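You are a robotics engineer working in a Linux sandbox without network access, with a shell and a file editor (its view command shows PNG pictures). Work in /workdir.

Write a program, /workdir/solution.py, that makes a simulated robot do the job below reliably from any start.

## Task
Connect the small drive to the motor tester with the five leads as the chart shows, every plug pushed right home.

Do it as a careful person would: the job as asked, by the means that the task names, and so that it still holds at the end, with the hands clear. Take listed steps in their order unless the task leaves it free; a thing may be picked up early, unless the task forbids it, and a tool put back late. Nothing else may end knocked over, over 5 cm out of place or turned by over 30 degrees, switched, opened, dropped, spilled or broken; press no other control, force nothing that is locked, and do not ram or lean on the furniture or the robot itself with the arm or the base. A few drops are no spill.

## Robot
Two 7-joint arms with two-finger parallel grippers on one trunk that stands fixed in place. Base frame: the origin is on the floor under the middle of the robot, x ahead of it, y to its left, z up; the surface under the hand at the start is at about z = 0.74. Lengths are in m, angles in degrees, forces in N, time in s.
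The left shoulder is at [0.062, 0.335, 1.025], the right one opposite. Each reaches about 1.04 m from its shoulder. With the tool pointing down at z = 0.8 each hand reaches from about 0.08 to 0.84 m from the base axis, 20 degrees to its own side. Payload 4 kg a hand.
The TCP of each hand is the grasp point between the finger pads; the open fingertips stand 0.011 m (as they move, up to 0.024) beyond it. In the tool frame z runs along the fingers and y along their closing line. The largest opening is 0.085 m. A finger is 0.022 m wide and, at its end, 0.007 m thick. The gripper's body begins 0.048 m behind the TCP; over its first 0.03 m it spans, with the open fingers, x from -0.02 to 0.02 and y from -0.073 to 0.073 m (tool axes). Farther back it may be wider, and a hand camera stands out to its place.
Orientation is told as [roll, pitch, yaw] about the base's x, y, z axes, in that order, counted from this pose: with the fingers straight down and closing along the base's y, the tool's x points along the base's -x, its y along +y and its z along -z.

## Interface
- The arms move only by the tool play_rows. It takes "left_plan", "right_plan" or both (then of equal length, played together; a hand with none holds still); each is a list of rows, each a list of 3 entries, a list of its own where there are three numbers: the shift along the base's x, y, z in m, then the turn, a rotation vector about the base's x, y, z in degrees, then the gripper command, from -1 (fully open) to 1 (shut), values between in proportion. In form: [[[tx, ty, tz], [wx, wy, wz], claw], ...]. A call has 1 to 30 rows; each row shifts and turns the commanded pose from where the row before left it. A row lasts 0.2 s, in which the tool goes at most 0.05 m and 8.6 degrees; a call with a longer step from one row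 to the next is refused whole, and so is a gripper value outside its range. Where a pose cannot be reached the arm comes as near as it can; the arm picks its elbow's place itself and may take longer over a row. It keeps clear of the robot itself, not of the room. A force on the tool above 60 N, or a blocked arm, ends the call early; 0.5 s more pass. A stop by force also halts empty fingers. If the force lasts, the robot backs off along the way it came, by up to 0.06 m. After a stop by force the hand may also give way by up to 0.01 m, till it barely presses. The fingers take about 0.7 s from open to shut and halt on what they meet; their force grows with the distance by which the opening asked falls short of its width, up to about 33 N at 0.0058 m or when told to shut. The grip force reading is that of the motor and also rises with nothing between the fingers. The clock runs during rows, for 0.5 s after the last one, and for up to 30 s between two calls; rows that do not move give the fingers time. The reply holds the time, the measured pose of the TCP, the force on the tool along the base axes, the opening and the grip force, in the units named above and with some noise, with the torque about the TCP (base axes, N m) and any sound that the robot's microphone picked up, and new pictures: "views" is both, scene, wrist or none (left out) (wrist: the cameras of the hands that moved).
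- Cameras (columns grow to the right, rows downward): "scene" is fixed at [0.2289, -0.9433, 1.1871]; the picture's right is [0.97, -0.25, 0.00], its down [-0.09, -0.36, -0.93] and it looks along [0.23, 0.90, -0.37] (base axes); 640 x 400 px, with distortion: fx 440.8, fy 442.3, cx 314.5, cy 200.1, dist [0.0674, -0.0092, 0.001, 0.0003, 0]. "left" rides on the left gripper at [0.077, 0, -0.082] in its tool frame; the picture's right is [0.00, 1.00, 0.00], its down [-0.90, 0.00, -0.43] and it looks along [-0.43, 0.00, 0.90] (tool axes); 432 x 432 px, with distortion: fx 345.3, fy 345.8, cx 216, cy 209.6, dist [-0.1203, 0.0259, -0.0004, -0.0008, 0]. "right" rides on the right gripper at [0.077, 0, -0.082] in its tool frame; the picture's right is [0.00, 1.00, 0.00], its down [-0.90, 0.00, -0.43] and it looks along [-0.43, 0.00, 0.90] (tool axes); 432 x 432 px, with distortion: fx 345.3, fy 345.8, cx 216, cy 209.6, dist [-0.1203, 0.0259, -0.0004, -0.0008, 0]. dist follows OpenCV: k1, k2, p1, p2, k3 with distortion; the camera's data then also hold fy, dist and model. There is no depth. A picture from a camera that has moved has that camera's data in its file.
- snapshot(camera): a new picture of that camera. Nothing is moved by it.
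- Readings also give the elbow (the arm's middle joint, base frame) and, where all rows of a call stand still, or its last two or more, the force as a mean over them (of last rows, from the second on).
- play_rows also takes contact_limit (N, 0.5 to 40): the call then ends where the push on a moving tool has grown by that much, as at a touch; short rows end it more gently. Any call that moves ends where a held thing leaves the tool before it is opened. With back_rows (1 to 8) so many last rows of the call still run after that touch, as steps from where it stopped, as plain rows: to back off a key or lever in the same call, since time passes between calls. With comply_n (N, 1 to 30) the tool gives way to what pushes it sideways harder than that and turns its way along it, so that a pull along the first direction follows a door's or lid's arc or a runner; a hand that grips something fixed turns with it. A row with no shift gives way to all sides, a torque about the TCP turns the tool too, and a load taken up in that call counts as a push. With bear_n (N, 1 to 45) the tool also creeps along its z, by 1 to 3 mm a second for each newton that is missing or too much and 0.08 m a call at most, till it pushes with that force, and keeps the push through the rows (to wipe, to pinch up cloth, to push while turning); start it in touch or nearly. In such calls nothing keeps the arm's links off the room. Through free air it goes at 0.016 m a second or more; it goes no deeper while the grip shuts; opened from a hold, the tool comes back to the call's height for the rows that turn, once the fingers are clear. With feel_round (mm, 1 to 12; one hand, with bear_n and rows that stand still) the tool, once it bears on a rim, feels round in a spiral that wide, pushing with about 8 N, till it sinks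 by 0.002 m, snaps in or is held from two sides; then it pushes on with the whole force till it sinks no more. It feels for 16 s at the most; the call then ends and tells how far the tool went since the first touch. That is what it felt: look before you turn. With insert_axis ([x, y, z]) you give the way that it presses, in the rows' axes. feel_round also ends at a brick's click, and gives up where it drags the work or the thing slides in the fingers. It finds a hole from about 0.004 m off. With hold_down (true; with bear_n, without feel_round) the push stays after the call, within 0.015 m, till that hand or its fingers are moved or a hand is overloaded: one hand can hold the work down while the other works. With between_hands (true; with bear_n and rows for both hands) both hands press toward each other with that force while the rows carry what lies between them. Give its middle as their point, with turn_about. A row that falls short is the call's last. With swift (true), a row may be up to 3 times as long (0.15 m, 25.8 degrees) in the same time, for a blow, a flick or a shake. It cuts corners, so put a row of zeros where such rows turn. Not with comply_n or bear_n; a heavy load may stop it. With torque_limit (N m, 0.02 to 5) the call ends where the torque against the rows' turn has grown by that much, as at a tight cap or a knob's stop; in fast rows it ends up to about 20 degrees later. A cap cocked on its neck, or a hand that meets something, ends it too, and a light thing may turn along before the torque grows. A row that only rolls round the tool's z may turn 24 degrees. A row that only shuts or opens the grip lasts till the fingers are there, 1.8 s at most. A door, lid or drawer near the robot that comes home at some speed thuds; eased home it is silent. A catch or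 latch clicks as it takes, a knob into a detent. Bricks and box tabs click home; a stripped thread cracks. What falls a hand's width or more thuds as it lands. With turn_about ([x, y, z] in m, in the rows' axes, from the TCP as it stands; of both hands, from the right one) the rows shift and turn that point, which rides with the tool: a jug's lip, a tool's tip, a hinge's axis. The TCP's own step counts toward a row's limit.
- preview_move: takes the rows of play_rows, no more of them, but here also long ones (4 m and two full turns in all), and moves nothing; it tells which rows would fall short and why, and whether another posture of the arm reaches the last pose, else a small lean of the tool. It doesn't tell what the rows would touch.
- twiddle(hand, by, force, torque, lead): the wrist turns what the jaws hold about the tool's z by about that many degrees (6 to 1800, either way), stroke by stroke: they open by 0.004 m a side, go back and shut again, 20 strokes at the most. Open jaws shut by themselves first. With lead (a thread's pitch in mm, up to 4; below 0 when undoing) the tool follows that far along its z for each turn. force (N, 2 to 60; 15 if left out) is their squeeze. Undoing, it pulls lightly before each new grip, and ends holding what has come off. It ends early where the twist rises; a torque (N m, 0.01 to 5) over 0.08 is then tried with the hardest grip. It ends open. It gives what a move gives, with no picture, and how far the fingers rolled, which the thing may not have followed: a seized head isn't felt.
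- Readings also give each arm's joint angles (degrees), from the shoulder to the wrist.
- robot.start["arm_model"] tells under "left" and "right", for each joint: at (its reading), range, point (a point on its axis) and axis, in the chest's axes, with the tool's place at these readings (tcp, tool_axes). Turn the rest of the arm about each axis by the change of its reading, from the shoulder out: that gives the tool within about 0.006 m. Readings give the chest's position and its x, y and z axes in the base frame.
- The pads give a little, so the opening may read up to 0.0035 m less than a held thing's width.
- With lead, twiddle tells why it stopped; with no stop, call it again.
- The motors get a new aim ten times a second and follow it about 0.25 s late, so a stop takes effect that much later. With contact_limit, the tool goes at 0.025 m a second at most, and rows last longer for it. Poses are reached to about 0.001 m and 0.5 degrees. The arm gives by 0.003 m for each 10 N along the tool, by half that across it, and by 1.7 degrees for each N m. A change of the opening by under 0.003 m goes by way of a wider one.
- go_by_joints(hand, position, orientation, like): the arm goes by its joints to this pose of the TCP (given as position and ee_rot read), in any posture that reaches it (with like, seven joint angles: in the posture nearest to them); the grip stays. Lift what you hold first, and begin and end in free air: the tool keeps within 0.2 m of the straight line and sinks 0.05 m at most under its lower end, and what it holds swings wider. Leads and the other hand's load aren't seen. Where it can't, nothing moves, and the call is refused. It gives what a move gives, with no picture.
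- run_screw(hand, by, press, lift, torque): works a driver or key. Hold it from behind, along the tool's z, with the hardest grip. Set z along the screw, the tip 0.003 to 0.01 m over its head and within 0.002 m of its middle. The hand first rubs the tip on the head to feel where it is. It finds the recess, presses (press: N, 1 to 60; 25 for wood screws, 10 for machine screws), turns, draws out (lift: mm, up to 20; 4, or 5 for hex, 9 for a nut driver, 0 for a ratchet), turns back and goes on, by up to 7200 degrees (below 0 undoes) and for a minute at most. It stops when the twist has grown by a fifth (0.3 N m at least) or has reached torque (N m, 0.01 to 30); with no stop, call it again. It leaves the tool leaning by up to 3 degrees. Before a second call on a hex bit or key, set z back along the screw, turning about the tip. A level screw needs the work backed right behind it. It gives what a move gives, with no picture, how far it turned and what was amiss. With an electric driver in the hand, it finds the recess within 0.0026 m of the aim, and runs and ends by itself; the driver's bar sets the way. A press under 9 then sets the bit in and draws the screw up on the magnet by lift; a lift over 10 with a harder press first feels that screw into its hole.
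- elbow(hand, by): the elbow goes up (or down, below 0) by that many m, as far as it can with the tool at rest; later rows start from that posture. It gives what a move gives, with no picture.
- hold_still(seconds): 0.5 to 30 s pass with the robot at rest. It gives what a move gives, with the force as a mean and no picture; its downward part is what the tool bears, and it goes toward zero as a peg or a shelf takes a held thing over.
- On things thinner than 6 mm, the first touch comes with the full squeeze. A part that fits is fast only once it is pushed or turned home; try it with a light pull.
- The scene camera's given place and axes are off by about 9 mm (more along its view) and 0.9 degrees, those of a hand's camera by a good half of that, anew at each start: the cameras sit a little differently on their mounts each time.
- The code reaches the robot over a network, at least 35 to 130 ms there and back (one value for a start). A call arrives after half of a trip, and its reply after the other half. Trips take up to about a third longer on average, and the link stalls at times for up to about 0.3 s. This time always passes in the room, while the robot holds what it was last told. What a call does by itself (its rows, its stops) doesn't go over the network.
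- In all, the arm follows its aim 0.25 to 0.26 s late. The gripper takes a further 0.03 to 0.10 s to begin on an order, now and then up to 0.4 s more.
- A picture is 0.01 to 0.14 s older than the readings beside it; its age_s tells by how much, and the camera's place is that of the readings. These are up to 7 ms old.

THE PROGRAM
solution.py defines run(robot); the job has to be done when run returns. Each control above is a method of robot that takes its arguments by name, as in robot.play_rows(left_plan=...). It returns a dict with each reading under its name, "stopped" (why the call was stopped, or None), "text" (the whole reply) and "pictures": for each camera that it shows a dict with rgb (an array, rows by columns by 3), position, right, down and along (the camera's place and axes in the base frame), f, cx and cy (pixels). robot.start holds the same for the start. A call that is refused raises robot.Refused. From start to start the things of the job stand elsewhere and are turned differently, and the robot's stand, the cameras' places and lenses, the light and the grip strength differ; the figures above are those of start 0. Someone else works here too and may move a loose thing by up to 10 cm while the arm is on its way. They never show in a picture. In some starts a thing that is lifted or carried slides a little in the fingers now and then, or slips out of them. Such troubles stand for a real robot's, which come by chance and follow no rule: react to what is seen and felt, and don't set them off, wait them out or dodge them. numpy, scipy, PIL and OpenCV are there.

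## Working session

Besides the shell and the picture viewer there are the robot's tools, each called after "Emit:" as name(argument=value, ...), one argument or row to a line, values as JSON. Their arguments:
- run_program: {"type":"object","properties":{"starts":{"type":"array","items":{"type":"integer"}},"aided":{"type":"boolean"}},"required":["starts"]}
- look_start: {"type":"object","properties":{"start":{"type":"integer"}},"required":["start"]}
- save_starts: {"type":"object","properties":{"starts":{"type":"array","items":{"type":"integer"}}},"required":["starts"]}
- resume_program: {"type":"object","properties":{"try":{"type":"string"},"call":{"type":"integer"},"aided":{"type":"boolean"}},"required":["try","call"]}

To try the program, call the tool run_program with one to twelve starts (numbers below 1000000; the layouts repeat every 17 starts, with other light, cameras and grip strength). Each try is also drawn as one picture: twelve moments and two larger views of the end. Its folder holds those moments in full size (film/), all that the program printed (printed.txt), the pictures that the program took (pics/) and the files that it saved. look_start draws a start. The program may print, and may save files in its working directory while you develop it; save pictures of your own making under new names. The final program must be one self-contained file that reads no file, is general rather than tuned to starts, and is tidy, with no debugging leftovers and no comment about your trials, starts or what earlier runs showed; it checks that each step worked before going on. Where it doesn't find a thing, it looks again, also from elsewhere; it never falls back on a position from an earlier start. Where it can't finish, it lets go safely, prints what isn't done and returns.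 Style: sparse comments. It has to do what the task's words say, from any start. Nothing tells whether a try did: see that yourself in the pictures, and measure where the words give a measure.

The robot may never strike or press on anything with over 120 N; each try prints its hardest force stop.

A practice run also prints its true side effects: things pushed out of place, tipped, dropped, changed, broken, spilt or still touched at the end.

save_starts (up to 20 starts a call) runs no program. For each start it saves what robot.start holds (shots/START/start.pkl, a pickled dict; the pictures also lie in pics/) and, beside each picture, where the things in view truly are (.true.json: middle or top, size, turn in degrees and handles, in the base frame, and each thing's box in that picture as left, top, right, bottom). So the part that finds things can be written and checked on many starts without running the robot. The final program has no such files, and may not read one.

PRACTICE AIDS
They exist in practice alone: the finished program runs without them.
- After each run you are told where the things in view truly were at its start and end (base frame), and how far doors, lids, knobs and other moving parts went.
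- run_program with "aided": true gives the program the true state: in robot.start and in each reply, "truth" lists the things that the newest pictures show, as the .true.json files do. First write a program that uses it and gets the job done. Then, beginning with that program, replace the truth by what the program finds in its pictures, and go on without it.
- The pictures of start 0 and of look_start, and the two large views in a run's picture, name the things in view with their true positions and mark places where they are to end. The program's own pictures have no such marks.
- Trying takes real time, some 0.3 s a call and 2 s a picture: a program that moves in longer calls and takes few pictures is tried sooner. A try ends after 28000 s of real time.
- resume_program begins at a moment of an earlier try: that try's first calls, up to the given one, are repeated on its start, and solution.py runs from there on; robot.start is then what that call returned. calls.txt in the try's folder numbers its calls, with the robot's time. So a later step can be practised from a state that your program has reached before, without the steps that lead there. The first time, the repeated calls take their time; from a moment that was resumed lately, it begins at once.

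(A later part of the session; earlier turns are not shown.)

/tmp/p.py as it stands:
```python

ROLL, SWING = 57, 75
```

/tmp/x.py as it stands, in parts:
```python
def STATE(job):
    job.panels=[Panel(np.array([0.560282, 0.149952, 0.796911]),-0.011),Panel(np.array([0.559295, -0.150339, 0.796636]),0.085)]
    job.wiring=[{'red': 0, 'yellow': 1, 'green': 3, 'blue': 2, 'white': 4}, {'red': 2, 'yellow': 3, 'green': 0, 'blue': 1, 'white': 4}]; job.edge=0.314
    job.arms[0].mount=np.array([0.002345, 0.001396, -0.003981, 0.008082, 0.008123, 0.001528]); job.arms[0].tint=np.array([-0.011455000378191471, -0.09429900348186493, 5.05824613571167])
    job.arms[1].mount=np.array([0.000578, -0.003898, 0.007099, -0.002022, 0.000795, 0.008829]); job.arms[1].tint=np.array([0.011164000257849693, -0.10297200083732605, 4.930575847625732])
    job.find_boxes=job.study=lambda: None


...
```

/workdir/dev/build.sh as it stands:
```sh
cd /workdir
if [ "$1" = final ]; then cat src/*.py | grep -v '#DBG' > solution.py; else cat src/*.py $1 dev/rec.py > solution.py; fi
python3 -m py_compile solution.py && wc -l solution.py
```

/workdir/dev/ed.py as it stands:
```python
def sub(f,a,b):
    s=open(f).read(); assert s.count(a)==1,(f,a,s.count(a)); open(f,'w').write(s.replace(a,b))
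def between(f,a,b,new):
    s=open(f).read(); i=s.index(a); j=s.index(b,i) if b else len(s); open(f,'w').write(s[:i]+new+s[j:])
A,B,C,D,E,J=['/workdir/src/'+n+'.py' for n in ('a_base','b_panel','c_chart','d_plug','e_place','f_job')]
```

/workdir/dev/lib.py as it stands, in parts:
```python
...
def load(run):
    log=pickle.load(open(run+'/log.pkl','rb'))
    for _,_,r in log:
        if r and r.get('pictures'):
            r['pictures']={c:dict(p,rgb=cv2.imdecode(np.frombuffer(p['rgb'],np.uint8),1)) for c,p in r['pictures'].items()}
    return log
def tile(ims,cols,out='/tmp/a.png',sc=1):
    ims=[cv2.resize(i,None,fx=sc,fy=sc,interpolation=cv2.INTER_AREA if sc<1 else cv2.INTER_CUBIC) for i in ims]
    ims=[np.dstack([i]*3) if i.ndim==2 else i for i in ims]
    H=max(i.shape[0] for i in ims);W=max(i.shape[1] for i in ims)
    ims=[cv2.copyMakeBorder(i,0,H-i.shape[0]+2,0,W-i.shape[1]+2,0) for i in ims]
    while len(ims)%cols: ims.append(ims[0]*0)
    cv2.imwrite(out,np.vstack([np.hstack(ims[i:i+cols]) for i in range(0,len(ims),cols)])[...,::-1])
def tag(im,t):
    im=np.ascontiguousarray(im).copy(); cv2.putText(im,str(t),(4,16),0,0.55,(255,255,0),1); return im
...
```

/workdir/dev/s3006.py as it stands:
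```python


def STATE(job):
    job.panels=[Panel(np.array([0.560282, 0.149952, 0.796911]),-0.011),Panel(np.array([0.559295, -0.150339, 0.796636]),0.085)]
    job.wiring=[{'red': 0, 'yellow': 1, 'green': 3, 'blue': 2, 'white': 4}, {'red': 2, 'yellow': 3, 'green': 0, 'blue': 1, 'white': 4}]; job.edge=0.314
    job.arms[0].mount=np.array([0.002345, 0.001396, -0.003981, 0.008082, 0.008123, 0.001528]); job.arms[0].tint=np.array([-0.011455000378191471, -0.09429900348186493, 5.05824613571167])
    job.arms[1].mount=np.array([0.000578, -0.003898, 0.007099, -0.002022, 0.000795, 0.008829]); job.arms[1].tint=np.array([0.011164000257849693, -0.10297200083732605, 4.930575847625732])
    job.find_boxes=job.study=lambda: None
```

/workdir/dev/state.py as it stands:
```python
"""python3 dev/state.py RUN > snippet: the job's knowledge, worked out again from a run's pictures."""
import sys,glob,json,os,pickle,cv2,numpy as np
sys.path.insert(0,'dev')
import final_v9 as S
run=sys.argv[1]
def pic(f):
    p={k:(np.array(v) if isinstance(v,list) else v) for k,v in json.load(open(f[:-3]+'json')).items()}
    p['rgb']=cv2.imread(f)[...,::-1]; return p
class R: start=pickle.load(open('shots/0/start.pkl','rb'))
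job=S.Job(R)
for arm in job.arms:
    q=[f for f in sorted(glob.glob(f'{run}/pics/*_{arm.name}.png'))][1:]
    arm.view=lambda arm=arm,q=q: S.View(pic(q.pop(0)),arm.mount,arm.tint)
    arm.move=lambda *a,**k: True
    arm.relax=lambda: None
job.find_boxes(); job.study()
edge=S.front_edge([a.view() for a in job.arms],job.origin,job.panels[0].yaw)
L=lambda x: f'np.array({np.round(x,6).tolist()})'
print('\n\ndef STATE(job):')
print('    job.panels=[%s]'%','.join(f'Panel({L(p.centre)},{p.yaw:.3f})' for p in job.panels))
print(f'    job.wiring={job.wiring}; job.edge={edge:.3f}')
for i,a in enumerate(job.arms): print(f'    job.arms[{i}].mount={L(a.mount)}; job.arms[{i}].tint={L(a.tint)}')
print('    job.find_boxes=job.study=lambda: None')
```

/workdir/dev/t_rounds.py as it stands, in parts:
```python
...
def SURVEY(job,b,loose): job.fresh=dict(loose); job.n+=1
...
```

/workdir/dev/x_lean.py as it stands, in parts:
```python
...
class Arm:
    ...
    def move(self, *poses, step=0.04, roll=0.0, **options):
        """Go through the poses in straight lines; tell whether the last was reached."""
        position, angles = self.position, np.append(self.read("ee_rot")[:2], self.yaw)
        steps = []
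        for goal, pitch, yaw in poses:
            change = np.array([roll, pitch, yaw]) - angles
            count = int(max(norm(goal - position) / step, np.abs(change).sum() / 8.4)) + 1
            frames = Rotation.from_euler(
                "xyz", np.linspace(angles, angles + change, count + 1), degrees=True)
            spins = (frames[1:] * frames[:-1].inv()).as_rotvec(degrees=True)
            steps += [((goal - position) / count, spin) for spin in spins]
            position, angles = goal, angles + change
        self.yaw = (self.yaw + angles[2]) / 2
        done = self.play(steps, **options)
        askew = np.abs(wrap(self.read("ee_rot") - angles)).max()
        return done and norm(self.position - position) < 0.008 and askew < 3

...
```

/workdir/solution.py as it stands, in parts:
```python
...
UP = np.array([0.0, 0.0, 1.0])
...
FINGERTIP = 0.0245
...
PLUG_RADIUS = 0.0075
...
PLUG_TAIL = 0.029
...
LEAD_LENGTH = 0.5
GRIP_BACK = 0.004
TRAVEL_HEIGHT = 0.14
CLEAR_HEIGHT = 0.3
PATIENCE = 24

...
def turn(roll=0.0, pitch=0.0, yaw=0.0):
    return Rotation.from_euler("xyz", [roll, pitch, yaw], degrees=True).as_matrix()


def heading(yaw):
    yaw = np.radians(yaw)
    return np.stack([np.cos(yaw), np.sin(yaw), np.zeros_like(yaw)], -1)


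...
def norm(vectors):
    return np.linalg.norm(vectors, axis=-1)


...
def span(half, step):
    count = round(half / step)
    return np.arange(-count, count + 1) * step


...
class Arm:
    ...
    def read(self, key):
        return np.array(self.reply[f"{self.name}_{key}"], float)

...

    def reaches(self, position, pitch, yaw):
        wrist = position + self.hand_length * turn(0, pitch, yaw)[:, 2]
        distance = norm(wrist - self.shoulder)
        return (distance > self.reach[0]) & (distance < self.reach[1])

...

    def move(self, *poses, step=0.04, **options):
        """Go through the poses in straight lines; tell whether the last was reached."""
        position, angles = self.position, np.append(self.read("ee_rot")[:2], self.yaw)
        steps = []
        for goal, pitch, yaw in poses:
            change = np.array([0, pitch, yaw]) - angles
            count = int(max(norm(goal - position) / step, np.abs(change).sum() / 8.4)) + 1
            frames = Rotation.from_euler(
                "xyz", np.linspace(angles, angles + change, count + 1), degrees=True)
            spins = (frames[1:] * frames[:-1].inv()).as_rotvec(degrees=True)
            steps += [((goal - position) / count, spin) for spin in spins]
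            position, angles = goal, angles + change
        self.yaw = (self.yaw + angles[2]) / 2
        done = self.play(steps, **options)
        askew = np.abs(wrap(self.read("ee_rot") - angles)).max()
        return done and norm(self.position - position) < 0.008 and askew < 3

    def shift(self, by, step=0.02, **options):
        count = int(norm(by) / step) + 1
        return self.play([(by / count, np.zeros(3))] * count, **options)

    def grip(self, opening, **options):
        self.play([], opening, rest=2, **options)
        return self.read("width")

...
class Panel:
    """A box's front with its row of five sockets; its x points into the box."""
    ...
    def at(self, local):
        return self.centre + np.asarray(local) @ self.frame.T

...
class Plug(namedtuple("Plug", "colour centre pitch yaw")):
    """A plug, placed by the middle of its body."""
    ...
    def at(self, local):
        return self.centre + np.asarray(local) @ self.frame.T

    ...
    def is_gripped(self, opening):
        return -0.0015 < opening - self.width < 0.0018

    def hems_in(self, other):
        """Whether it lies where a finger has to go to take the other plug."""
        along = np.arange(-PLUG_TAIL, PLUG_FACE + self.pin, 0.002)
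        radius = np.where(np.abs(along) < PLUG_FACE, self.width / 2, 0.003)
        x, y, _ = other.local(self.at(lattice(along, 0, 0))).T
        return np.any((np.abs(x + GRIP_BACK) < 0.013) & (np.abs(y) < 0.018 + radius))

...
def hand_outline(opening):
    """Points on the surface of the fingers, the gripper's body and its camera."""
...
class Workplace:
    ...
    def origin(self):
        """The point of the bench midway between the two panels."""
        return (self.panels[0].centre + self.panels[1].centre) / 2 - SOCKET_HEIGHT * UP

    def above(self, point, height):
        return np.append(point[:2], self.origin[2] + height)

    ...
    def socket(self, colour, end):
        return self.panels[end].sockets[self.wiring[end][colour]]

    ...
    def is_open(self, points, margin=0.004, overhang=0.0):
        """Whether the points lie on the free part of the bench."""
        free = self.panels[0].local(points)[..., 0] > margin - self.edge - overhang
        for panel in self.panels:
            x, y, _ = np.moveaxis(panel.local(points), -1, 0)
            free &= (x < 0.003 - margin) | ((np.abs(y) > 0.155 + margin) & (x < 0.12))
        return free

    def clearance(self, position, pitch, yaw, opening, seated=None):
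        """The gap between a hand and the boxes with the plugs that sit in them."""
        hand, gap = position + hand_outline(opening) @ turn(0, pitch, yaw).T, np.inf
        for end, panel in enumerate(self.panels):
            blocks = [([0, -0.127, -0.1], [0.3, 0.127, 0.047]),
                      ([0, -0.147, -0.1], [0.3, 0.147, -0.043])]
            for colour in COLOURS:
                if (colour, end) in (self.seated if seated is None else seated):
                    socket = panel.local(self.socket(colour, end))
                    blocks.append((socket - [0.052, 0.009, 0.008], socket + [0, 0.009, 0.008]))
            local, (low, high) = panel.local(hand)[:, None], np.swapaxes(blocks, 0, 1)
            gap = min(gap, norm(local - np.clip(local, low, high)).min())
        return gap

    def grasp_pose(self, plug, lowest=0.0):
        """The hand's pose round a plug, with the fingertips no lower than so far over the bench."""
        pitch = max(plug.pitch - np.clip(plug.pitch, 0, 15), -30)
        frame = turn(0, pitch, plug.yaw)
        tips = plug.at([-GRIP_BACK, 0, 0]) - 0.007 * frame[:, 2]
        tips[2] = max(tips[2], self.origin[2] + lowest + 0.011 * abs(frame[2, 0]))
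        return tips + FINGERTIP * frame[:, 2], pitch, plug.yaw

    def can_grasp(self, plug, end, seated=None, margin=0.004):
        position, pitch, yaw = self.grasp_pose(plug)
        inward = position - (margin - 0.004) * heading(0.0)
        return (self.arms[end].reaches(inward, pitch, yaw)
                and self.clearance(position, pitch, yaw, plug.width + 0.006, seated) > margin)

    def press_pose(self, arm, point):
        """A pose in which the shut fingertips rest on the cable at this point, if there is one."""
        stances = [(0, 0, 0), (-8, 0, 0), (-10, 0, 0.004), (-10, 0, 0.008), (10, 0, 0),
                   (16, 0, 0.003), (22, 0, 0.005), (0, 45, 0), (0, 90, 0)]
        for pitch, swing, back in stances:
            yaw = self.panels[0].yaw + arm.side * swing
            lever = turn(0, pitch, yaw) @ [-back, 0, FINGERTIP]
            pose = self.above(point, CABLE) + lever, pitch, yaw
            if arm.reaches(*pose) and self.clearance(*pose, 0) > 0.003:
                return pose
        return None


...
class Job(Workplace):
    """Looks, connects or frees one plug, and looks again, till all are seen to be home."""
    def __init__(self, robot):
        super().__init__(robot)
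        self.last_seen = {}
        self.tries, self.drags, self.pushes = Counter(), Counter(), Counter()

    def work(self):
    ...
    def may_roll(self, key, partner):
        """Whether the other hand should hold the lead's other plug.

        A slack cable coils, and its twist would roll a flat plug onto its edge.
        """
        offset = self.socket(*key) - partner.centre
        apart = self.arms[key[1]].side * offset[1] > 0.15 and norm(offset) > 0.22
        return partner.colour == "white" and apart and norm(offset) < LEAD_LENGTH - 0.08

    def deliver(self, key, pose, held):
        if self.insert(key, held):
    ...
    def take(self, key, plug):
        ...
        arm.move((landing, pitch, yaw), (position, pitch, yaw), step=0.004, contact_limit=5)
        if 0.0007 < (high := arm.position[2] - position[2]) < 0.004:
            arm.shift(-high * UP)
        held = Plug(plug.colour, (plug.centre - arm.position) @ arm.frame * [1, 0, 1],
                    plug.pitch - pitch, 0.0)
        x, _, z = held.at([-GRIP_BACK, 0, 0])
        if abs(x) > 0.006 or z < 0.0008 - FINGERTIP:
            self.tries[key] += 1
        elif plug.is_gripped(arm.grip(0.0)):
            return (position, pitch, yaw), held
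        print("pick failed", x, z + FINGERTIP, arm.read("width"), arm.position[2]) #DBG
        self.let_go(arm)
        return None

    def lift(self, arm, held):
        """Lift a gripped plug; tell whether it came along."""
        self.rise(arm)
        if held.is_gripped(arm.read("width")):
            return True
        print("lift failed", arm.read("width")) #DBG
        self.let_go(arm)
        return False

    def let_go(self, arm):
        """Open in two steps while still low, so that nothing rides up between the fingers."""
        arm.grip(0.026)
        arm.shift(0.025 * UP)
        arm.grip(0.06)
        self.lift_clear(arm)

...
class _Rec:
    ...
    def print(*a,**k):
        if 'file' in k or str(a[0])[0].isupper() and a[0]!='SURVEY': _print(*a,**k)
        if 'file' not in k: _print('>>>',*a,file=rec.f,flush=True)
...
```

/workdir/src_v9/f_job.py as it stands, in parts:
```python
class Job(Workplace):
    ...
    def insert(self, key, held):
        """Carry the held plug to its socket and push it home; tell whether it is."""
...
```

```bash
cd /workdir && python3 - <<'E'
exec(open('dev/ed.py').read())
sub(A,'''    def reaches(self, position, pitch, yaw):
        wrist = position + self.hand_length * turn(0, pitch, yaw)[:, 2]
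        distance = norm(wrist - self.shoulder)
''','''    def wrist(self, position, pitch, yaw, roll=0.0):
        return position + self.hand_length * turn(roll, pitch, yaw)[:, 2]

    def reaches(self, *pose, roll=0.0):
        distance = norm(self.wrist(*pose, roll) - self.shoulder)
''')
sub(A,"def move(self, *poses, step=0.04, **options):","def move(self, *poses, roll=0.0, step=0.04, **options):")
sub(A,"np.array([0, pitch, yaw]) - angles","np.array([roll, pitch, yaw]) - angles")
sub(A,"GRIP_BACK = 0.004\n","GRIP_BACK = 0.004\nTIPPING_GRIP = 0.012\nTIPPING_ROLL = 57\n")
sub(D,'''    def hems_in(self, other):''','''    def is_on_edge(self, opening):
        return self.colour == "white" and 0.0135 < opening < 0.0161

    def hems_in(self, other):''')
sub(E,"def clearance(self, position, pitch, yaw, opening, seated=None):","def clearance(self, position, pitch, yaw, opening, seated=None, roll=0.0):")
sub(E,"hand_outline(opening) @ turn(0, pitch, yaw).T","hand_outline(opening) @ turn(roll, pitch, yaw).T")
sub(E,'''    def press_pose(self, arm, point):''','''    def tipping_poses(self, arm, plug, roll):
        """Where a hand leaning aside can rest a plug on its corner, and where it backs out to."""
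        side = np.sign(roll)
        for yaw in plug.yaw + np.array(sorted(span(105, 15), key=abs)):
            corner = self.above(plug.at([-0.08, 0, 0]) + 0.08 * heading(yaw), 0)
            lever = turn(roll, 0, yaw) @ [-GRIP_BACK, side * PLUG_RADIUS, FINGERTIP + TIPPING_GRIP]
            poses = [(corner + lever + by * heading(yaw - side * 90), 0, yaw) for by in (0, 0.02)]
            if self.is_open(corner, 0.04) and all(
                    0.25 < arm.wrist(*pose, roll)[0] < self.origin[0]
                    and arm.reaches(*pose, roll=part * roll)
                    and self.clearance(*pose, 0.02, roll=part * roll) > 0.015
                    for pose in poses for part in (0, 0.5, 1)):
                return poses
        return None

    def press_pose(self, arm, point):''')
sub(J,'''        self.tries, self.drags, self.pushes = Counter(), Counter(), Counter()
''','''        self.tries, self.drags, self.tips, self.pushes = (Counter() for _ in range(4))
''')
sub(J,'''        elif plug.is_gripped(arm.grip(0.0)):
''','''        elif plug.is_on_edge(arm.grip(0.0)):
            self.lay_flat(key, plug._replace(pitch=0.0, yaw=yaw))
            return None
        elif plug.is_gripped(arm.read("width")):
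''')
sub(J,'''    def lift(self, arm, held):''','''    def lay_flat(self, key, plug):
        """Tip over a flat plug that stands on its edge in the fingers.

        It only falls with its cable's twist, so the sides take turns.
        """
        arm = self.arms[key[1]]
        roll = arm.side * TIPPING_ROLL * (-1) ** self.tips[key]
        self.tips[key] += 1
        poses = self.tipping_poses(arm, plug, roll)
        print("tip", roll, poses) #DBG
        if poses is None:
            self.let_go(arm)
            return
        (position, _, yaw), out = poses
        upright = self.above(position, 0.065), 0, yaw
        arm.grip(plug.width + 0.006)
        arm.move(self.grasp_pose(plug, TIPPING_GRIP))
        arm.grip(0.0)
        arm.shift(0.03 * UP)
        if (arm.move(upright, contact_limit=5)
                and arm.move((position + 0.03 * UP, 0, yaw), roll=roll, contact_limit=5)):
            arm.shift(-0.033 * UP, 0.004, contact_limit=2)
            arm.grip(0.019)
            arm.move(out, roll=roll, step=0.004, contact_limit=5)
        arm.move(upright)
        if arm.opening == 0:
            arm.move((self.above(position, FINGERTIP + TIPPING_GRIP), 0, yaw), contact_limit=3)
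        self.let_go(arm)

    def lift(self, arm, held):''')
sub(J,'''        offset = self.socket(*key) - partner.centre
        apart = self.arms[key[1]].side * offset[1] > 0.15 and norm(offset) > 0.22
        return partner.colour == "white" and apart and norm(offset) < LEAD_LENGTH - 0.08
''','''        offset = self.socket(*key) - partner.centre
        apart = self.arms[key[1]].side * offset[1] > 0.15 and norm(offset) > 0.22
        slack = LEAD_LENGTH - norm(self.socket(*key) - partner.at([-PLUG_TAIL, 0, 0]))
        return partner.colour == "white" and apart and slack > 0.07
''')
E
cat > dev/x_go.py <<'E'


def run(robot):
    job = Job(robot); STATE(job)
    job.seated = set(SEATED)
    global PATIENCE
    PATIENCE = 8
    try: job.work(); print('Done')
    except Stuck as e: print('Stuck', e)
E
printf '\nSEATED = [k for k in Job.KEYS if k != ("white", 1)]\n' > /tmp/p.py; cat dev/s3006.py dev/x_go.py /tmp/p.py > /tmp/x.py; sh dev/build.sh /tmp/x.py
python3 - <<'E'
import pickle,numpy as np
import solution as S
class R: start=pickle.load(open('/workdir/shots/0/start.pkl','rb'))
rng=np.random.default_rng(0)
for px,my in [(.51,.05),(.56,-.1),(.56,0),(.61,-.15),(.61,.05),(.66,-.1),(.66,0)]:
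    job=S.Job(R); S.STATE(job); job.panels=[S.Panel(np.array([px,my+s*.15,.797]),0) for s in (1,-1)]
    out=[]
    for end in (0,1):
        job.seated=set(job.KEYS)-{('white',end)}; arm=job.arms[end]; n=0; ok=[0,0]
        while n<60:
            p=S.Plug('white',np.array([px-rng.uniform(.05,.27),my+arm.side*rng.uniform(.1,.42),.748]),0,arm.side*90+rng.uniform(-40,40))
            if not job.can_grasp(p,end): continue
            n+=1
            for i,r in enumerate((1,-1)): ok[i]+=job.tipping_poses(arm,p,r*arm.side*57) is not None
        out.append(ok)
    print(px,my,out)
E
```

```text
1506 solution.py
0.51 0.05 [[56, 56], [60, 58]]
0.56 -0.1 [[57, 59], [60, 60]]
0.56 0 [[59, 59], [60, 58]]
0.61 -0.15 [[53, 60], [58, 60]]
0.61 0.05 [[60, 60], [60, 60]]
0.66 -0.1 [[60, 60], [60, 60]]
0.66 0 [[59, 60], [59, 60]]
```

Emit:
resume_program(
  try="030_start3006",
  call=315,
  aided=true,
)

```text
start 3006: the program ran to its end; ended at 979 s after 52 calls; force stops 0; side effects: none; picture: runs/038_start3006/film.png
truly, at the start (base frame, m): blue lead middle [0.284, 0.023, 0.743]; blue plug middle [0.27, 0.304, 0.747], turned 3.0 degrees; blue plug middle [0.298, -0.259, 0.747], turned -177.0 degrees; white lead middle [0.424, -0.055, 0.744]; white plug middle [0.469, 0.22, 0.748], turned -15.0 degrees; white plug middle [0.387, -0.332, 0.747], turned 172.0 degrees; red lead middle [0.39, 0.107, 0.743]; red plug middle [0.392, 0.389, 0.747], turned 0.0 degrees; red plug middle [0.388, -0.175, 0.747], turned 180.0 degrees; green lead middle [0.545, -0.118, 0.743]; green plug middle [0.548, 0.164, 0.747], turned -1.0 degrees; green plug middle [0.542, -0.4, 0.747], turned 179.0 degrees; yellow lead middle [0.458, 0.02, 0.743]; yellow plug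 middle [0.451, 0.301, 0.747], turned -6.0 degrees; yellow plug middle [0.466, -0.262, 0.747], turned -179.0 degrees
truly, at the end (base frame, m): blue lead middle [0.409, 0.024, 0.767]; blue plug middle [0.546, 0.15, 0.796], turned -90.0 degrees; blue plug middle [0.546, -0.105, 0.796], turned -90.0 degrees; white lead middle [0.432, -0.069, 0.768]; white plug middle [0.543, 0.06, 0.796], turned -91.0 degrees; white plug middle [0.543, -0.24, 0.796], turned -90.0 degrees; red lead middle [0.44, 0.042, 0.764]; red plug middle [0.546, 0.24, 0.796], turned -90.0 degrees; red plug middle [0.546, -0.15, 0.796], turned -90.0 degrees; green lead middle [0.409, -0.012, 0.772]; green plug middle [0.546, 0.105, 0.796], turned -125.0 degrees; green plug middle [0.546, -0.06, 0.796], turned -90.0 degrees; yellow lead middle [0.44, 0.001, 0.768]; yellow plug middle [0.546, 0.195, 0.796], turned -90.0 degrees; yellow plug middle [0.546, -0.195, 0.796], turned -90.0 degrees
Done
```

```bash
cd /workdir && cut -c1-230 runs/038_start3006/moves.txt | sed -n 14,34p; ls runs | grep -E "^0(1[0-9]|2[0-3])" | tr '\n' ' '; grep -l "Not finished" runs/*/printed.txt | while read f; do echo $f $(grep -h "Not finished" $f | cut -c1-150); done
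```

```text
9 play_rows 874.8 (3)  r [0.3603, -0.3118, 0.7655] [0.1, 0.0, -88.1] [0.1, 0.4, 0.0] 0.0147 [-9, 34, -17, 133, 34, 17, 54] 
>>> tip -57 [(array([ 0.3248, -0.3094,  0.7659]), 0, -132.7260015854028), (array([ 0.3395, -0.323 ,  0.7659]), 0, -132.7260015854028)]
10 play_rows 876.0 (1)  r [0.3603, -0.3118, 0.7655] [0.0, 0.0, -88.1] [0.2, 0.0, -0.3] 0.0227 [-9, 34, -17, 133, 34, 17, 54] 
11 play_rows 876.8 (1)  r [0.3607, -0.3114, 0.7761] [0.1, 0.0, -87.6] [1.3, 0.8, -0.2] 0.0227 [-11, 32, -19, 133, 33, 19, 56] 
12 play_rows 878.0 (2)  r [0.3602, -0.3114, 0.7762] [0.0, -0.2, -87.6] [0.1, 0.3, 0.5] 0.0151 [-11, 32, -19, 133, 33, 19, 56] 
13 play_rows 879.0 (3)  r [0.3605, -0.3114, 0.8059] [0.0, -0.2, -87.6] [0.9, -0.2, -1.1] 0.0151 [-16, 28, -26, 131, 28, 26, 60] 
14 play_rows 881.0 (9) {'contact_limit': 5} r [0.3241, -0.3098, 0.8052] [0.0, 0.0, -132.6] [-1.4, 0.2, -0.9] 0.0149 [-6, 24, -13, 138, 15, 20, 27] 
15 play_rows 883.0 (8) {'contact_limit': 5} r [0.3249, -0.3099, 0.7962] [-57.1, -0.3, -132.7] [0.0, 0.0, -0.1] 0.0149 [-36, 62, -28, 98, -2, 75, 59] 
16 play_rows 885.5 (6) {'contact_limit': 2} r [0.3246, -0.309, 0.766] [-57.1, -0.3, -132.6] [0.5, -0.3, 1.2] 0.0149 [-36, 66, -27, 97, -1, 73, 60] ['stopped in row 9 (right hand): the force on the tool changed by as much as was as
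17 play_rows 886.7 (3)  r [0.3248, -0.3093, 0.7666] [-57.2, -0.3, -132.6] [-0.2, 0.7, 2.4] 0.019 [-36, 66, -27, 97, -1, 73, 60] 
18 play_rows 888.5 (4) {'contact_limit': 5} r [0.3395, -0.3226, 0.7658] [-56.8, 0.3, -133.1] [-0.2, 1.3, 2.6] 0.019 [-36, 66, -27, 94, -1, 75, 60] 
19 play_rows 890.5 (2)  r [0.3253, -0.3098, 0.8045] [-0.2, -0.2, -132.6] [-0.2, -0.4, -0.2] 0.019 [-6, 24, -12, 138, 15, 20, 28] 
20 play_rows 891.7 (1)  r [0.325, -0.3096, 0.8048] [-0.1, -0.2, -132.6] [-0.3, 0.7, -0.5] 0.0259 [-6, 24, -12, 138, 15, 20, 28] 
21 play_rows 892.7 (1)  r [0.324, -0.3097, 0.8293] [-0.1, -0.2, -132.6] [-0.9, 0.4, 0.1] 0.0259 [-8, 20, -16, 136, 12, 26, 30] 
22 play_rows 894.2 (1)  r [0.3238, -0.3097, 0.8294] [-0.2, -0.3, -132.6] [0.5, -0.1, 0.0] 0.06 [-8, 20, -16, 136, 12, 26, 30] 
23 play_rows 903.1 (7) {'contact_limit': 4} r [0.325, -0.3091, 1.0397] [-0.1, -0.2, -132.6] [-0.1, -1.1, -1.0] 0.06 [-15, -4, -18, 112, -1, 73, 45] 
24 play_rows 907.5 (5)  r [0.3698, -0.2408, 1.15] [0.3, 2.8, -3.2] [0.1, -0.3, -0.3] 0.085 [-4, 4, -20, 84, 0, 95, 160] 
25 snapshot None (1)  ['taken']
26 snapshot None (1)  ['taken']
>>> SURVEY 2 edge 0.314 missing []  
>>> order white1 0.2
010_start10 010_start11 010_start12 010_start13 010_start14 010_start16 010_start2 010_start3 010_start5 010_start7 010_start8 010_start9 011_start12 012_start34 012_start35 012_start36 012_start38 012_start40 012_start43 012_start46 012_start49 013_start51 013_start52 013_start53 013_start55 013_start57 013_start58 013_start59 013_start60 013_start63 013_start64 013_start66 013_start67 014_start101 014_start71 014_start73 014_start77 014_start78 014_start79 014_start80 014_start82 014_start83 014_start86 014_start89 014_start91 015_start82 016_start82 017_start82 018_start82 019_start79 020_start103 020_start104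 020_start105 020_start106 020_start108 020_start109 020_start113 020_start114 020_start115 020_start116 020_start117 020_start118 021_start120 021_start122 021_start123 021_start131 021_start132 021_start133 021_start134 021_start135 021_start79 021_start91 022_start122 022_start123 022_start135 022_start82 023_start123 023_start133 023_start136 023_start139 023_start140 023_start82 runs/008_start7/printed.txt Not finished: too many attempts failed. Not plugged in: white at the tester.
runs/012_start43/printed.txt Not finished: too many attempts failed. Not plugged in: red at the tester, yellow at the drive, green at the drive, blue at the tester, blue at the dr
runs/012_start46/printed.txt Not finished: the chart could not be read. Not plugged in: red at the tester, red at the drive, yellow at the tester, yellow at the drive, green at th
runs/014_start82/printed.txt Not finished: too many attempts failed. Not plugged in: white at the drive.
runs/014_start91/printed.txt Not finished: too many attempts failed. Not plugged in: white at the tester.
runs/021_start122/printed.txt Not finished: too many attempts failed. Not plugged in: blue at the tester.
runs/021_start123/printed.txt Not finished: too many attempts failed. Not plugged in: white at the drive.
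runs/021_start135/printed.txt Not finished: too many attempts failed. Not plugged in: white at the drive.
runs/022_start123/printed.txt Not finished: too many attempts failed. Not plugged in: white at the drive.
runs/022_start82/printed.txt Not finished: too many attempts failed. Not plugged in: white at the tester, white at the drive.
runs/030_start3006/printed.txt Not finished: too many attempts in a row failed. Not plugged in: white at the drive.
```

View /workdir/runs/038_start3006/film.png

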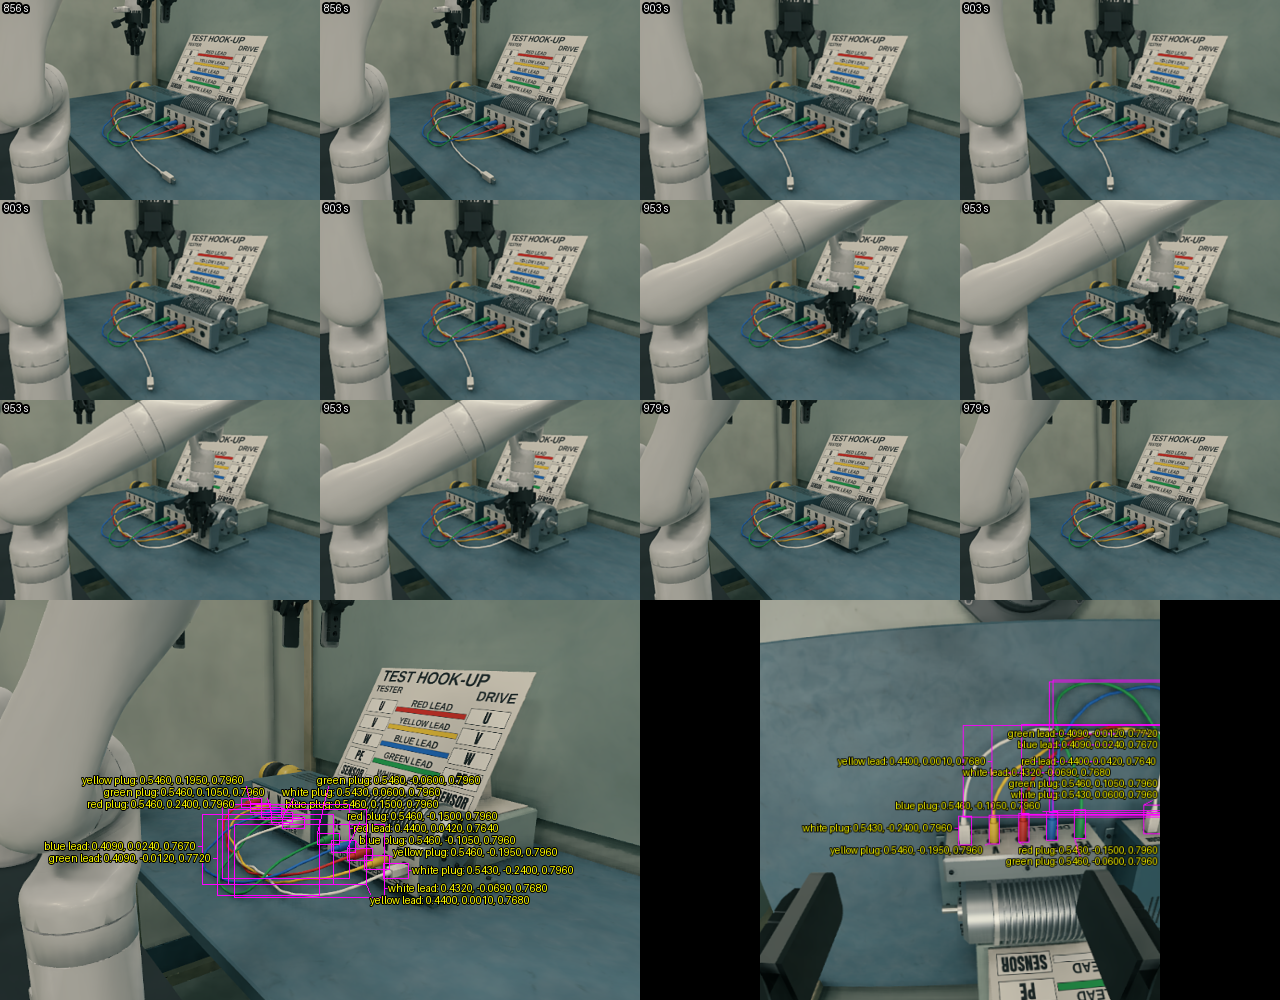

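```bash
cd /workdir && python3 - <<'E'
import pickle,os
for r in '008_start7 014_start82 014_start91 021_start122 021_start123 021_start135 022_start123 022_start82'.split():
    f=f'runs/{r}/log.pkl'
    if not os.path.exists(f): print(r,'no log'); continue
    log=pickle.load(open(f,'rb')); n=sum(1 for _ in open(f'runs/{r}/calls.txt'))
    print('==',r,len(log),n); last=None
    for i,(name,kw,rep) in enumerate(log):
        if rep and name=='snapshot' and kw['camera']=='right' and log[i-1][0]=='snapshot':
            T={(t['name'],tuple(t['centre'])):t for t in rep['truth']+log[i-1][2]['truth'] if 'plug' in t['name']}.values()
            seated=sum(t['centre'][2]>.79 for t in T)
            W=[(t['centre'],round(t['foot_top_z'][1]-t['foot_top_z'][0],3)) for t in T if t['name']=='white plug' and t['centre'][2]<.79]
            key=(seated,[w[1]>=.017 for w in W])
            tm=[x[2].get('time_s') for x in log[:i] if x[2] and x[2].get('time_s')][-1]
            if key!=last and (any(key[1]) or seated>=8): print('  ',i,tm,seated,W)
            last=key
E
```

```text
== 008_start7 743 742
   226 442.7 8 [([0.375, 0.281, 0.747], 0.015), ([0.386, -0.278, 0.747], 0.015)]
   245 473.6 9 [([0.385, 0.093, 0.747], 0.015)]
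   269 519.8 10 []
   401 800.5 9 [([0.621, -0.048, 0.747], 0.015)]
   444 883.9 10 []
   486 976.8 11 []
   490 982.6 9 [([0.599, -0.03, 0.748], 0.015)]
   500 1005.3 8 [([0.598, -0.031, 0.747], 0.015), ([0.618, -0.265, 0.747], 0.015)]
   528 1070.7 8 [([0.596, -0.078, 0.747], 0.015), ([0.54, -0.223, 0.756], 0.033)]
   555 1122.4 9 [([0.541, -0.223, 0.755], 0.031)]
   596 1215.2 10 []
   606 1235.8 9 [([0.559, -0.036, 0.747], 0.015)]
   631 1279.6 10 []
   670 1364.0 9 [([0.567, 0.004, 0.756], 0.041)]
   695 1418.3 12 []
== 014_start82 622 621
   22 51.7 0 [([0.469, 0.22, 0.748], 0.018), ([0.387, -0.332, 0.747], 0.015)]
   71 162.4 1 [([0.444, 0.223, 0.748], 0.018), ([0.387, -0.332, 0.747], 0.015)]
   229 460.1 7 [([0.371, -0.292, 0.748], 0.017)]
   462 982.0 8 [([0.396, -0.341, 0.751], 0.022)]
   484 1020.5 9 [([0.396, -0.341, 0.751], 0.022)]
== 014_start91 644 643
   55 159.8 0 [([0.511, 0.194, 0.75], 0.022), ([0.467, -0.36, 0.747], 0.015)]
   77 199.4 1 [([0.509, 0.192, 0.75], 0.019), ([0.467, -0.36, 0.747], 0.015)]
   115 283.9 2 [([0.508, 0.191, 0.75], 0.019), ([0.467, -0.36, 0.747], 0.015)]
   136 322.9 3 [([0.508, 0.191, 0.75], 0.019), ([0.467, -0.36, 0.747], 0.015)]
   158 363.2 4 [([0.508, 0.192, 0.75], 0.019), ([0.467, -0.36, 0.747], 0.015)]
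   328 662.8 8 [([0.512, 0.159, 0.748], 0.016), ([0.474, -0.379, 0.747], 0.015)]
   565 1176.2 9 [([0.524, 0.174, 0.747], 0.015)]
== 021_start122 601 600
   380 863.4 8 [([0.504, -0.376, 0.747], 0.015)]
   452 1019.6 9 []
== 021_start123 587 586
   278 645.1 7 [([0.297, -0.084, 0.748], 0.017)]
   330 753.1 8 [([0.3, -0.084, 0.748], 0.017)]
   352 788.6 9 [([0.318, 0.005, 0.748], 0.017)]
== 021_start135 569 568
   288 598.9 8 [([0.493, 0.38, 0.747], 0.015), ([0.428, -0.175, 0.747], 0.015)]
   331 686.1 9 [([0.427, -0.139, 0.748], 0.017)]
== 022_start123 585 584
   455 1177.2 8 [([0.3, 0.442, 0.747], 0.015), ([0.32, -0.117, 0.747], 0.015)]
   513 1311.3 9 [([0.334, -0.087, 0.749], 0.021)]
== 022_start82 455 454
   22 51.8 0 [([0.469, 0.22, 0.748], 0.018), ([0.387, -0.332, 0.747], 0.015)]
   88 248.2 1 [([0.445, 0.224, 0.748], 0.017), ([0.387, -0.332, 0.747], 0.015)]
   222 585.8 4 [([0.524, 0.083, 0.758], 0.045), ([0.376, -0.292, 0.748], 0.017)]
   231 615.2 4 [([0.531, 0.084, 0.752], 0.032), ([0.394, -0.295, 0.747], 0.015)]
   272 737.7 5 [([0.531, 0.078, 0.752], 0.03), ([0.397, -0.303, 0.747], 0.015)]
   319 875.8 6 [([0.493, 0.052, 0.749], 0.02), ([0.398, -0.301, 0.747], 0.015)]
   385 1057.9 7 [([0.49, 0.035, 0.749], 0.019), ([0.399, -0.301, 0.747], 0.015)]
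   416 1131.6 8 [([0.53, 0.065, 0.747], 0.015), ([0.405, -0.334, 0.747], 0.015)]
```

```bash
cd /workdir && sed -i 's/    job.seated = set(SEATED)/    for end in (0, 1): job.check_panel(end)/' dev/x_go.py && for r in 014_start82 021_start123 021_start135 022_start123; do python3 dev/state.py runs/$r > dev/s_$r.py; sed -n 4p dev/s_$r.py; done; cat dev/s_021_start135.py dev/x_go.py > /tmp/x.py; sh dev/build.sh /tmp/x.py
```

```text
    job.panels=[Panel(np.array([0.559501, 0.150407, 0.797224]),-0.029),Panel(np.array([0.56083, -0.149514, 0.795757]),0.037)]
    job.panels=[Panel(np.array([0.509944, 0.199515, 0.796901]),-0.061),Panel(np.array([0.511497, -0.100059, 0.796717]),-0.118)]
    job.panels=[Panel(np.array([0.61002, 0.149679, 0.796914]),-0.096),Panel(np.array([0.609955, -0.148822, 0.796379]),0.150)]
    job.panels=[Panel(np.array([0.50997, 0.199961, 0.797061]),0.100),Panel(np.array([0.511036, -0.100131, 0.796348]),-0.076)]
1504 solution.py
```

Emit:
resume_program(
  try="021_start135",
  call=329,
  aided=true,
)

```text
start 135: the program ran to its end; ended at 950 s after 117 calls; force stops 0; side effects: none; picture: runs/039_start135/film.png
truly, at the start (base frame, m): blue lead middle [0.391, 0.088, 0.743]; blue plug middle [0.439, 0.366, 0.747], turned -10.0 degrees; blue plug middle [0.343, -0.19, 0.747], turned 170.0 degrees; white lead middle [0.484, 0.1, 0.743]; white plug middle [0.492, 0.372, 0.747], turned 15.0 degrees; white plug middle [0.468, -0.17, 0.747], turned -165.0 degrees; red lead middle [0.511, -0.105, 0.743]; red plug middle [0.592, 0.165, 0.747], turned -16.0 degrees; red plug middle [0.448, -0.379, 0.747], turned 173.0 degrees; green lead middle [0.472, -0.049, 0.746]; green plug middle [0.465, 0.232, 0.747], turned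 -7.0 degrees; green plug middle [0.501, -0.329, 0.747], turned -178.0 degrees; yellow lead middle [0.556, 0.079, 0.745]; yellow plug middle [0.593, 0.359, 0.747], turned -7.0 degrees; yellow plug middle [0.516, -0.2, 0.747], turned 172.0 degrees
truly, at the end (base frame, m): blue lead middle [0.458, 0.032, 0.77]; blue plug middle [0.596, 0.15, 0.796], turned -90.0 degrees; blue plug middle [0.596, -0.105, 0.796], turned -90.0 degrees; white lead middle [0.467, -0.079, 0.772]; white plug middle [0.593, 0.06, 0.796], turned -90.0 degrees; white plug middle [0.593, -0.24, 0.796], turned -90.0 degrees; red lead middle [0.497, 0.038, 0.764]; red plug middle [0.596, 0.24, 0.796], turned -90.0 degrees; red plug middle [0.596, -0.15, 0.796], turned -90.0 degrees; green lead middle [0.452, 0.017, 0.765]; green plug middle [0.596, 0.105, 0.796], turned -90.0 degrees; green plug middle [0.596, -0.06, 0.796], turned -90.0 degrees; yellow lead middle [0.49, 0.008, 0.767]; yellow plug middle [0.596, 0.195, 0.796], turned -91.0 degrees; yellow plug middle [0.596, -0.195, 0.796], turned -90.0 degrees
Done
```

```bash
cd /workdir && cat > dev/tips.sh <<'E'
awk '/^>>> tip/ {n=11} /^>>> (next|drag|pick|inspect: |snag|short|both|Done|Stuck|SURVEY.*BAD)/ {print substr($0,1,120)} n>0 {if (n==11||n<8) print substr($0,1,200); n--}' $1/moves.txt
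E
sh dev/tips.sh runs/039_start135; cat dev/s_021_start123.py dev/x_go.py > /tmp/x.py; sh dev/build.sh /tmp/x.py
```

```text
>>> next ('white', 1) [ 0.429  -0.1356  0.7471] -104
>>> tip -57 [(array([ 0.3822, -0.1049,  0.7658]), 0, -165.9589155012795), (array([ 0.3871, -0.1243,  0.7658]), 0, -165.9589155012795)]
19 play_rows 721.0 (3)  r [0.429, -0.1336, 0.8055] [-0.1, 0.0, -106.0] [-0.6, -0.1, -0.7] 0.0148 [19, 35, -12, 110, 12, 36, 35] 
20 play_rows 723.8 (10) {'contact_limit': 5} r [0.3826, -0.105, 0.8051] [0.0, 0.3, -165.8] [0.4, 0.9, -1.3] 0.0153 [38, 32, 5, 116, -5, 32, -16] 
21 play_rows 725.8 (6) {'contact_limit': 5} r [0.3823, -0.1043, 0.7974] [-56.8, -0.2, -166.0] [-1.0, 0.5, -0.4] 0.0153 [-33, 65, -44, 117, -29, 31, 45] 
22 play_rows 728.4 (9) {'contact_limit': 2} r [0.3823, -0.1041, 0.7662] [-56.8, -0.2, -165.9] [-0.5, 0.2, 0.8] 0.0153 [-33, 70, -42, 116, -27, 29, 47] ['stopped in row 9 (right hand): the force on the
23 play_rows 729.5 (3)  r [0.3822, -0.104, 0.7666] [-56.9, -0.1, -165.9] [0.2, 0.8, 1.9] 0.0188 [-33, 70, -42, 116, -27, 29, 47] 
24 play_rows 731.3 (6) {'contact_limit': 5} r [0.3873, -0.1247, 0.7662] [-56.9, -0.1, -165.9] [0.0, 0.2, 1.4] 0.0192 [-35, 69, -41, 114, -26, 32, 48] 
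25 play_rows 733.5 (2)  r [0.382, -0.1055, 0.8048] [-0.1, 0.2, -166.3] [-0.8, -1.2, 0.9] 0.0192 [40, 32, 8, 116, -8, 32, -14] 
>>> next ('white', 1) [ 0.337  -0.1516  0.7471] -110
>>> tip 57 [(array([ 0.427 , -0.1285,  0.7658]), 0, -19.931791770791392), (array([ 0.4202, -0.1473,  0.7658]), 0, -19.931791770791392)]
45 play_rows 776.9 (3)  r [0.3382, -0.1493, 0.8066] [0.1, -0.2, -110.0] [-0.7, -0.3, -1.0] 0.015 [17, 30, -21, 126, 22, 28, 14] 
46 play_rows 781.1 (17) {'contact_limit': 5} r [0.4271, -0.1285, 0.8039] [0.1, 0.0, -20.0] [0.5, 0.3, 0.0] 0.0146 [-1, 44, -46, 109, 44, 46, 91] 
47 play_rows 783.3 (5) {'contact_limit': 5} r [0.4278, -0.1274, 0.7961] [56.9, -0.2, -19.9] [0.0, -0.2, -0.5] 0.0146 [-30, 59, -29, 136, 65, -36, 115] 
48 play_rows 785.8 (6) {'contact_limit': 2} r [0.4277, -0.1278, 0.7661] [56.9, -0.1, -19.8] [-0.3, 0.6, 1.2] 0.0146 [-29, 64, -26, 134, 63, -38, 119] ['stopped in row 9 (right hand): the force on the 
49 play_rows 786.8 (2)  r [0.4281, -0.1281, 0.7665] [56.9, 0.0, -19.8] [-1.4, 0.9, 2.3] 0.0188 [-29, 64, -26, 134, 64, -38, 119] 
50 play_rows 788.6 (1) {'contact_limit': 5} r [0.4195, -0.1462, 0.7654] [57.0, -0.1, -19.9] [0.6, 0.7, 2.9] 0.0193 [-32, 64, -25, 135, 67, -38, 119] 
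51 play_rows 790.7 (1)  r [0.4277, -0.1301, 0.8046] [0.1, -0.1, -20.0] [-0.3, 0.7, 0.9] 0.0193 [8, 38, -29, 110, 29, 39, 105] 
>>> next ('white', 1) [ 0.441  -0.1056  0.7471] -18
>>> tip -57 [(array([ 0.4456, -0.0809,  0.7658]), 0, -19.785573533072608), (array([ 0.4524, -0.0621,  0.7658]), 0, -19.785573533072608)]
69 play_rows 825.6 (2)  r [0.4374, -0.1064, 0.8072] [0.1, -0.1, -19.9] [-0.2, -0.3, 0.1] 0.0151 [12, 39, -27, 106, 26, 41, 106] 
70 play_rows 827.2 (4) {'contact_limit': 5} r [0.4456, -0.0815, 0.8036] [0.1, -0.1, -19.9] [0.3, 0.2, 0.1] 0.0151 [15, 42, -27, 102, 26, 43, 104] 
71 play_rows 829.3 (6) {'contact_limit': 5} r [0.4452, -0.0791, 0.7966] [-57.2, 0.2, -19.7] [-0.1, 0.1, -0.6] 0.0151 [42, 78, -12, 41, 31, 116, 108] 
72 play_rows 832.0 (10) {'contact_limit': 2} r [0.4449, -0.0794, 0.7659] [-57.2, 0.1, -19.6] [-0.2, -0.2, 0.4] 0.0151 [43, 81, -12, 40, 31, 115, 108] ['stopped in row 9 (right hand): the force on the 
73 play_rows 833.2 (4)  r [0.4455, -0.0795, 0.7672] [-57.2, 0.0, -19.7] [0.5, -1.5, 3.8] 0.0186 [43, 81, -12, 40, 31, 115, 108] 
74 play_rows 834.9 (8) {'contact_limit': 5} r [0.4505, -0.0666, 0.7668] [-57.2, 0.0, -19.8] [1.0, -0.4, 3.9] 0.0186 [44, 84, -9, 34, 29, 118, 110] ['stopped in row 5 (right hand): the force on the too
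75 play_rows 837.7 (10)  r [0.4451, -0.0804, 0.8011] [0.4, 0.1, -19.5] [0.0, -0.6, -0.4] 0.0192 [16, 41, -25, 102, 25, 42, 106] 
>>> next ('white', 1) [ 0.443  -0.1056  0.7471] -24
>>> drag ('white', 1) [ 0.443  -0.1056  0.7471] cost 0.471662176723753 [ 0.4028 -0.0877  0.7691] 0 -0.096 [-0.0283 -0.02
>>> next ('white', 1) [ 0.395  -0.1516  0.7471] -58
>>> short -0.0021641771719816995
>>> Done
1504 solution.py
```

Emit:
resume_program(
  try="021_start123",
  call=276,
  aided=true,
)

```text
start 123: the program ran to its end; ended at 899 s after 109 calls; force stops 0; side effects: none; picture: runs/040_start123/film.png
truly, at the start (base frame, m): blue lead middle [0.24, 0.005, 0.743]; blue plug middle [0.234, 0.287, 0.747], turned 1.0 degrees; blue plug middle [0.245, -0.277, 0.747], turned -179.0 degrees; white lead middle [0.31, 0.163, 0.743]; white plug middle [0.3, 0.442, 0.747], turned 2.0 degrees; white plug middle [0.32, -0.117, 0.747], turned -178.0 degrees; red lead middle [0.44, -0.051, 0.743]; red plug middle [0.465, 0.229, 0.747], turned -5.0 degrees; red plug middle [0.419, -0.331, 0.747], turned 176.0 degrees; green lead middle [0.449, -0.043, 0.744]; green plug middle [0.403, 0.235, 0.747], turned 7.0 degrees; green plug middle [0.49, -0.321, 0.747], turned -175.0 degrees; yellow lead middle [0.38, 0.09, 0.743]; yellow plug middle [0.389, 0.371, 0.747], turned -2.0 degrees; yellow plug middle [0.371, -0.192, 0.747], turned 178.0 degrees; ear defenders middle [0.765, 0.54, 0.781], turned -78.0 degrees
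truly, at the end (base frame, m): blue lead middle [0.358, 0.077, 0.768]; blue plug middle [0.496, 0.2, 0.796], turned -90.0 degrees; blue plug middle [0.496, -0.055, 0.796], turned -90.0 degrees; white lead middle [0.373, -0.019, 0.764]; white plug middle [0.493, 0.11, 0.796], turned -91.0 degrees; white plug middle [0.494, -0.19, 0.796], turned -90.0 degrees; red lead middle [0.393, 0.095, 0.764]; red plug middle [0.496, 0.29, 0.796], turned -90.0 degrees; red plug middle [0.496, -0.1, 0.796], turned -91.0 degrees; green lead middle [0.36, 0.035, 0.772]; green plug middle [0.496, 0.155, 0.796], turned 91.0 degrees; green plug middle [0.496, -0.01, 0.796], turned -90.0 degrees; yellow lead middle [0.391, 0.05, 0.765]; yellow plug middle [0.496, 0.245, 0.796], turned -90.0 degrees; yellow plug middle [0.496, -0.145, 0.796], turned -91.0 degrees
Done
```

```bash
cd /workdir && sh dev/tips.sh runs/040_start123; python3 - <<'E'
import sys; sys.path.insert(0,'dev')
from lib import *
ims=[]
for r in ('039_start135','040_start123'):
    log=load('runs/'+r)
    ims+=[tag(rep['pictures']['right']['rgb'][::-1,::-1],f'{r} {i}') for i,(n,kw,rep) in enumerate(log) if n=='snapshot' and kw['camera']=='right']
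tile(ims,4)
E
```

```text
>>> next ('white', 1) [ 0.2977 -0.0823  0.7473] -90
>>> tip -57 [(array([ 0.2637, -0.076 ,  0.766 ]), 0, -135.38659323907098), (array([ 0.2778, -0.0902,  0.766 ]), 0, -135.38659323907098)]
20 play_rows 682.4 (3)  r [0.2984, -0.0798, 0.8064] [-0.1, -0.3, -90.5] [-0.2, -0.4, -0.1] 0.015 [29, 31, -23, 123, 24, 30, 19] 
21 play_rows 684.4 (8) {'contact_limit': 5} r [0.2639, -0.0757, 0.8046] [0.0, 0.0, -135.1] [0.0, -0.2, -0.5] 0.015 [43, 28, -10, 127, 11, 26, -17] 
22 play_rows 686.4 (7) {'contact_limit': 5} r [0.2646, -0.0765, 0.7966] [-57.0, -0.2, -135.7] [0.3, -0.5, -0.4] 0.015 [-22, 68, -49, 115, -4, 41, 33] 
23 play_rows 688.9 (8) {'contact_limit': 2} r [0.2636, -0.0754, 0.7667] [-56.9, -0.2, -135.6] [-0.3, 0.2, 0.5] 0.0147 [-21, 72, -46, 114, -3, 39, 34] ['stopped in row 9 (right hand): the force on the 
24 play_rows 689.9 (3)  r [0.2633, -0.0756, 0.7669] [-57.0, -0.2, -135.6] [-0.3, 1.4, 0.8] 0.0188 [-21, 72, -46, 114, -3, 39, 34] 
25 play_rows 691.7 (5) {'contact_limit': 5} r [0.2787, -0.0907, 0.7664] [-56.7, 0.1, -135.2] [0.6, 0.4, 2.1] 0.0193 [-23, 72, -46, 112, -2, 43, 35] 
26 play_rows 693.8 (2)  r [0.2637, -0.0754, 0.8045] [-0.2, 0.1, -135.5] [0.8, -0.5, 0.9] 0.0193 [44, 28, -9, 128, 9, 25, -16] 
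>>> next ('white', 1) [ 0.2427 -0.0883  0.7473] -118
>>> short -0.0002770326907423695
>>> next ('blue', 0) [0.3367 0.0637 0.7473] -18
>>> short -0.0023054949946821265
>>> next ('blue', 1) [ 0.3307 -0.2463  0.7473] -82
>>> short -0.002346080641182302
>>> Done
```

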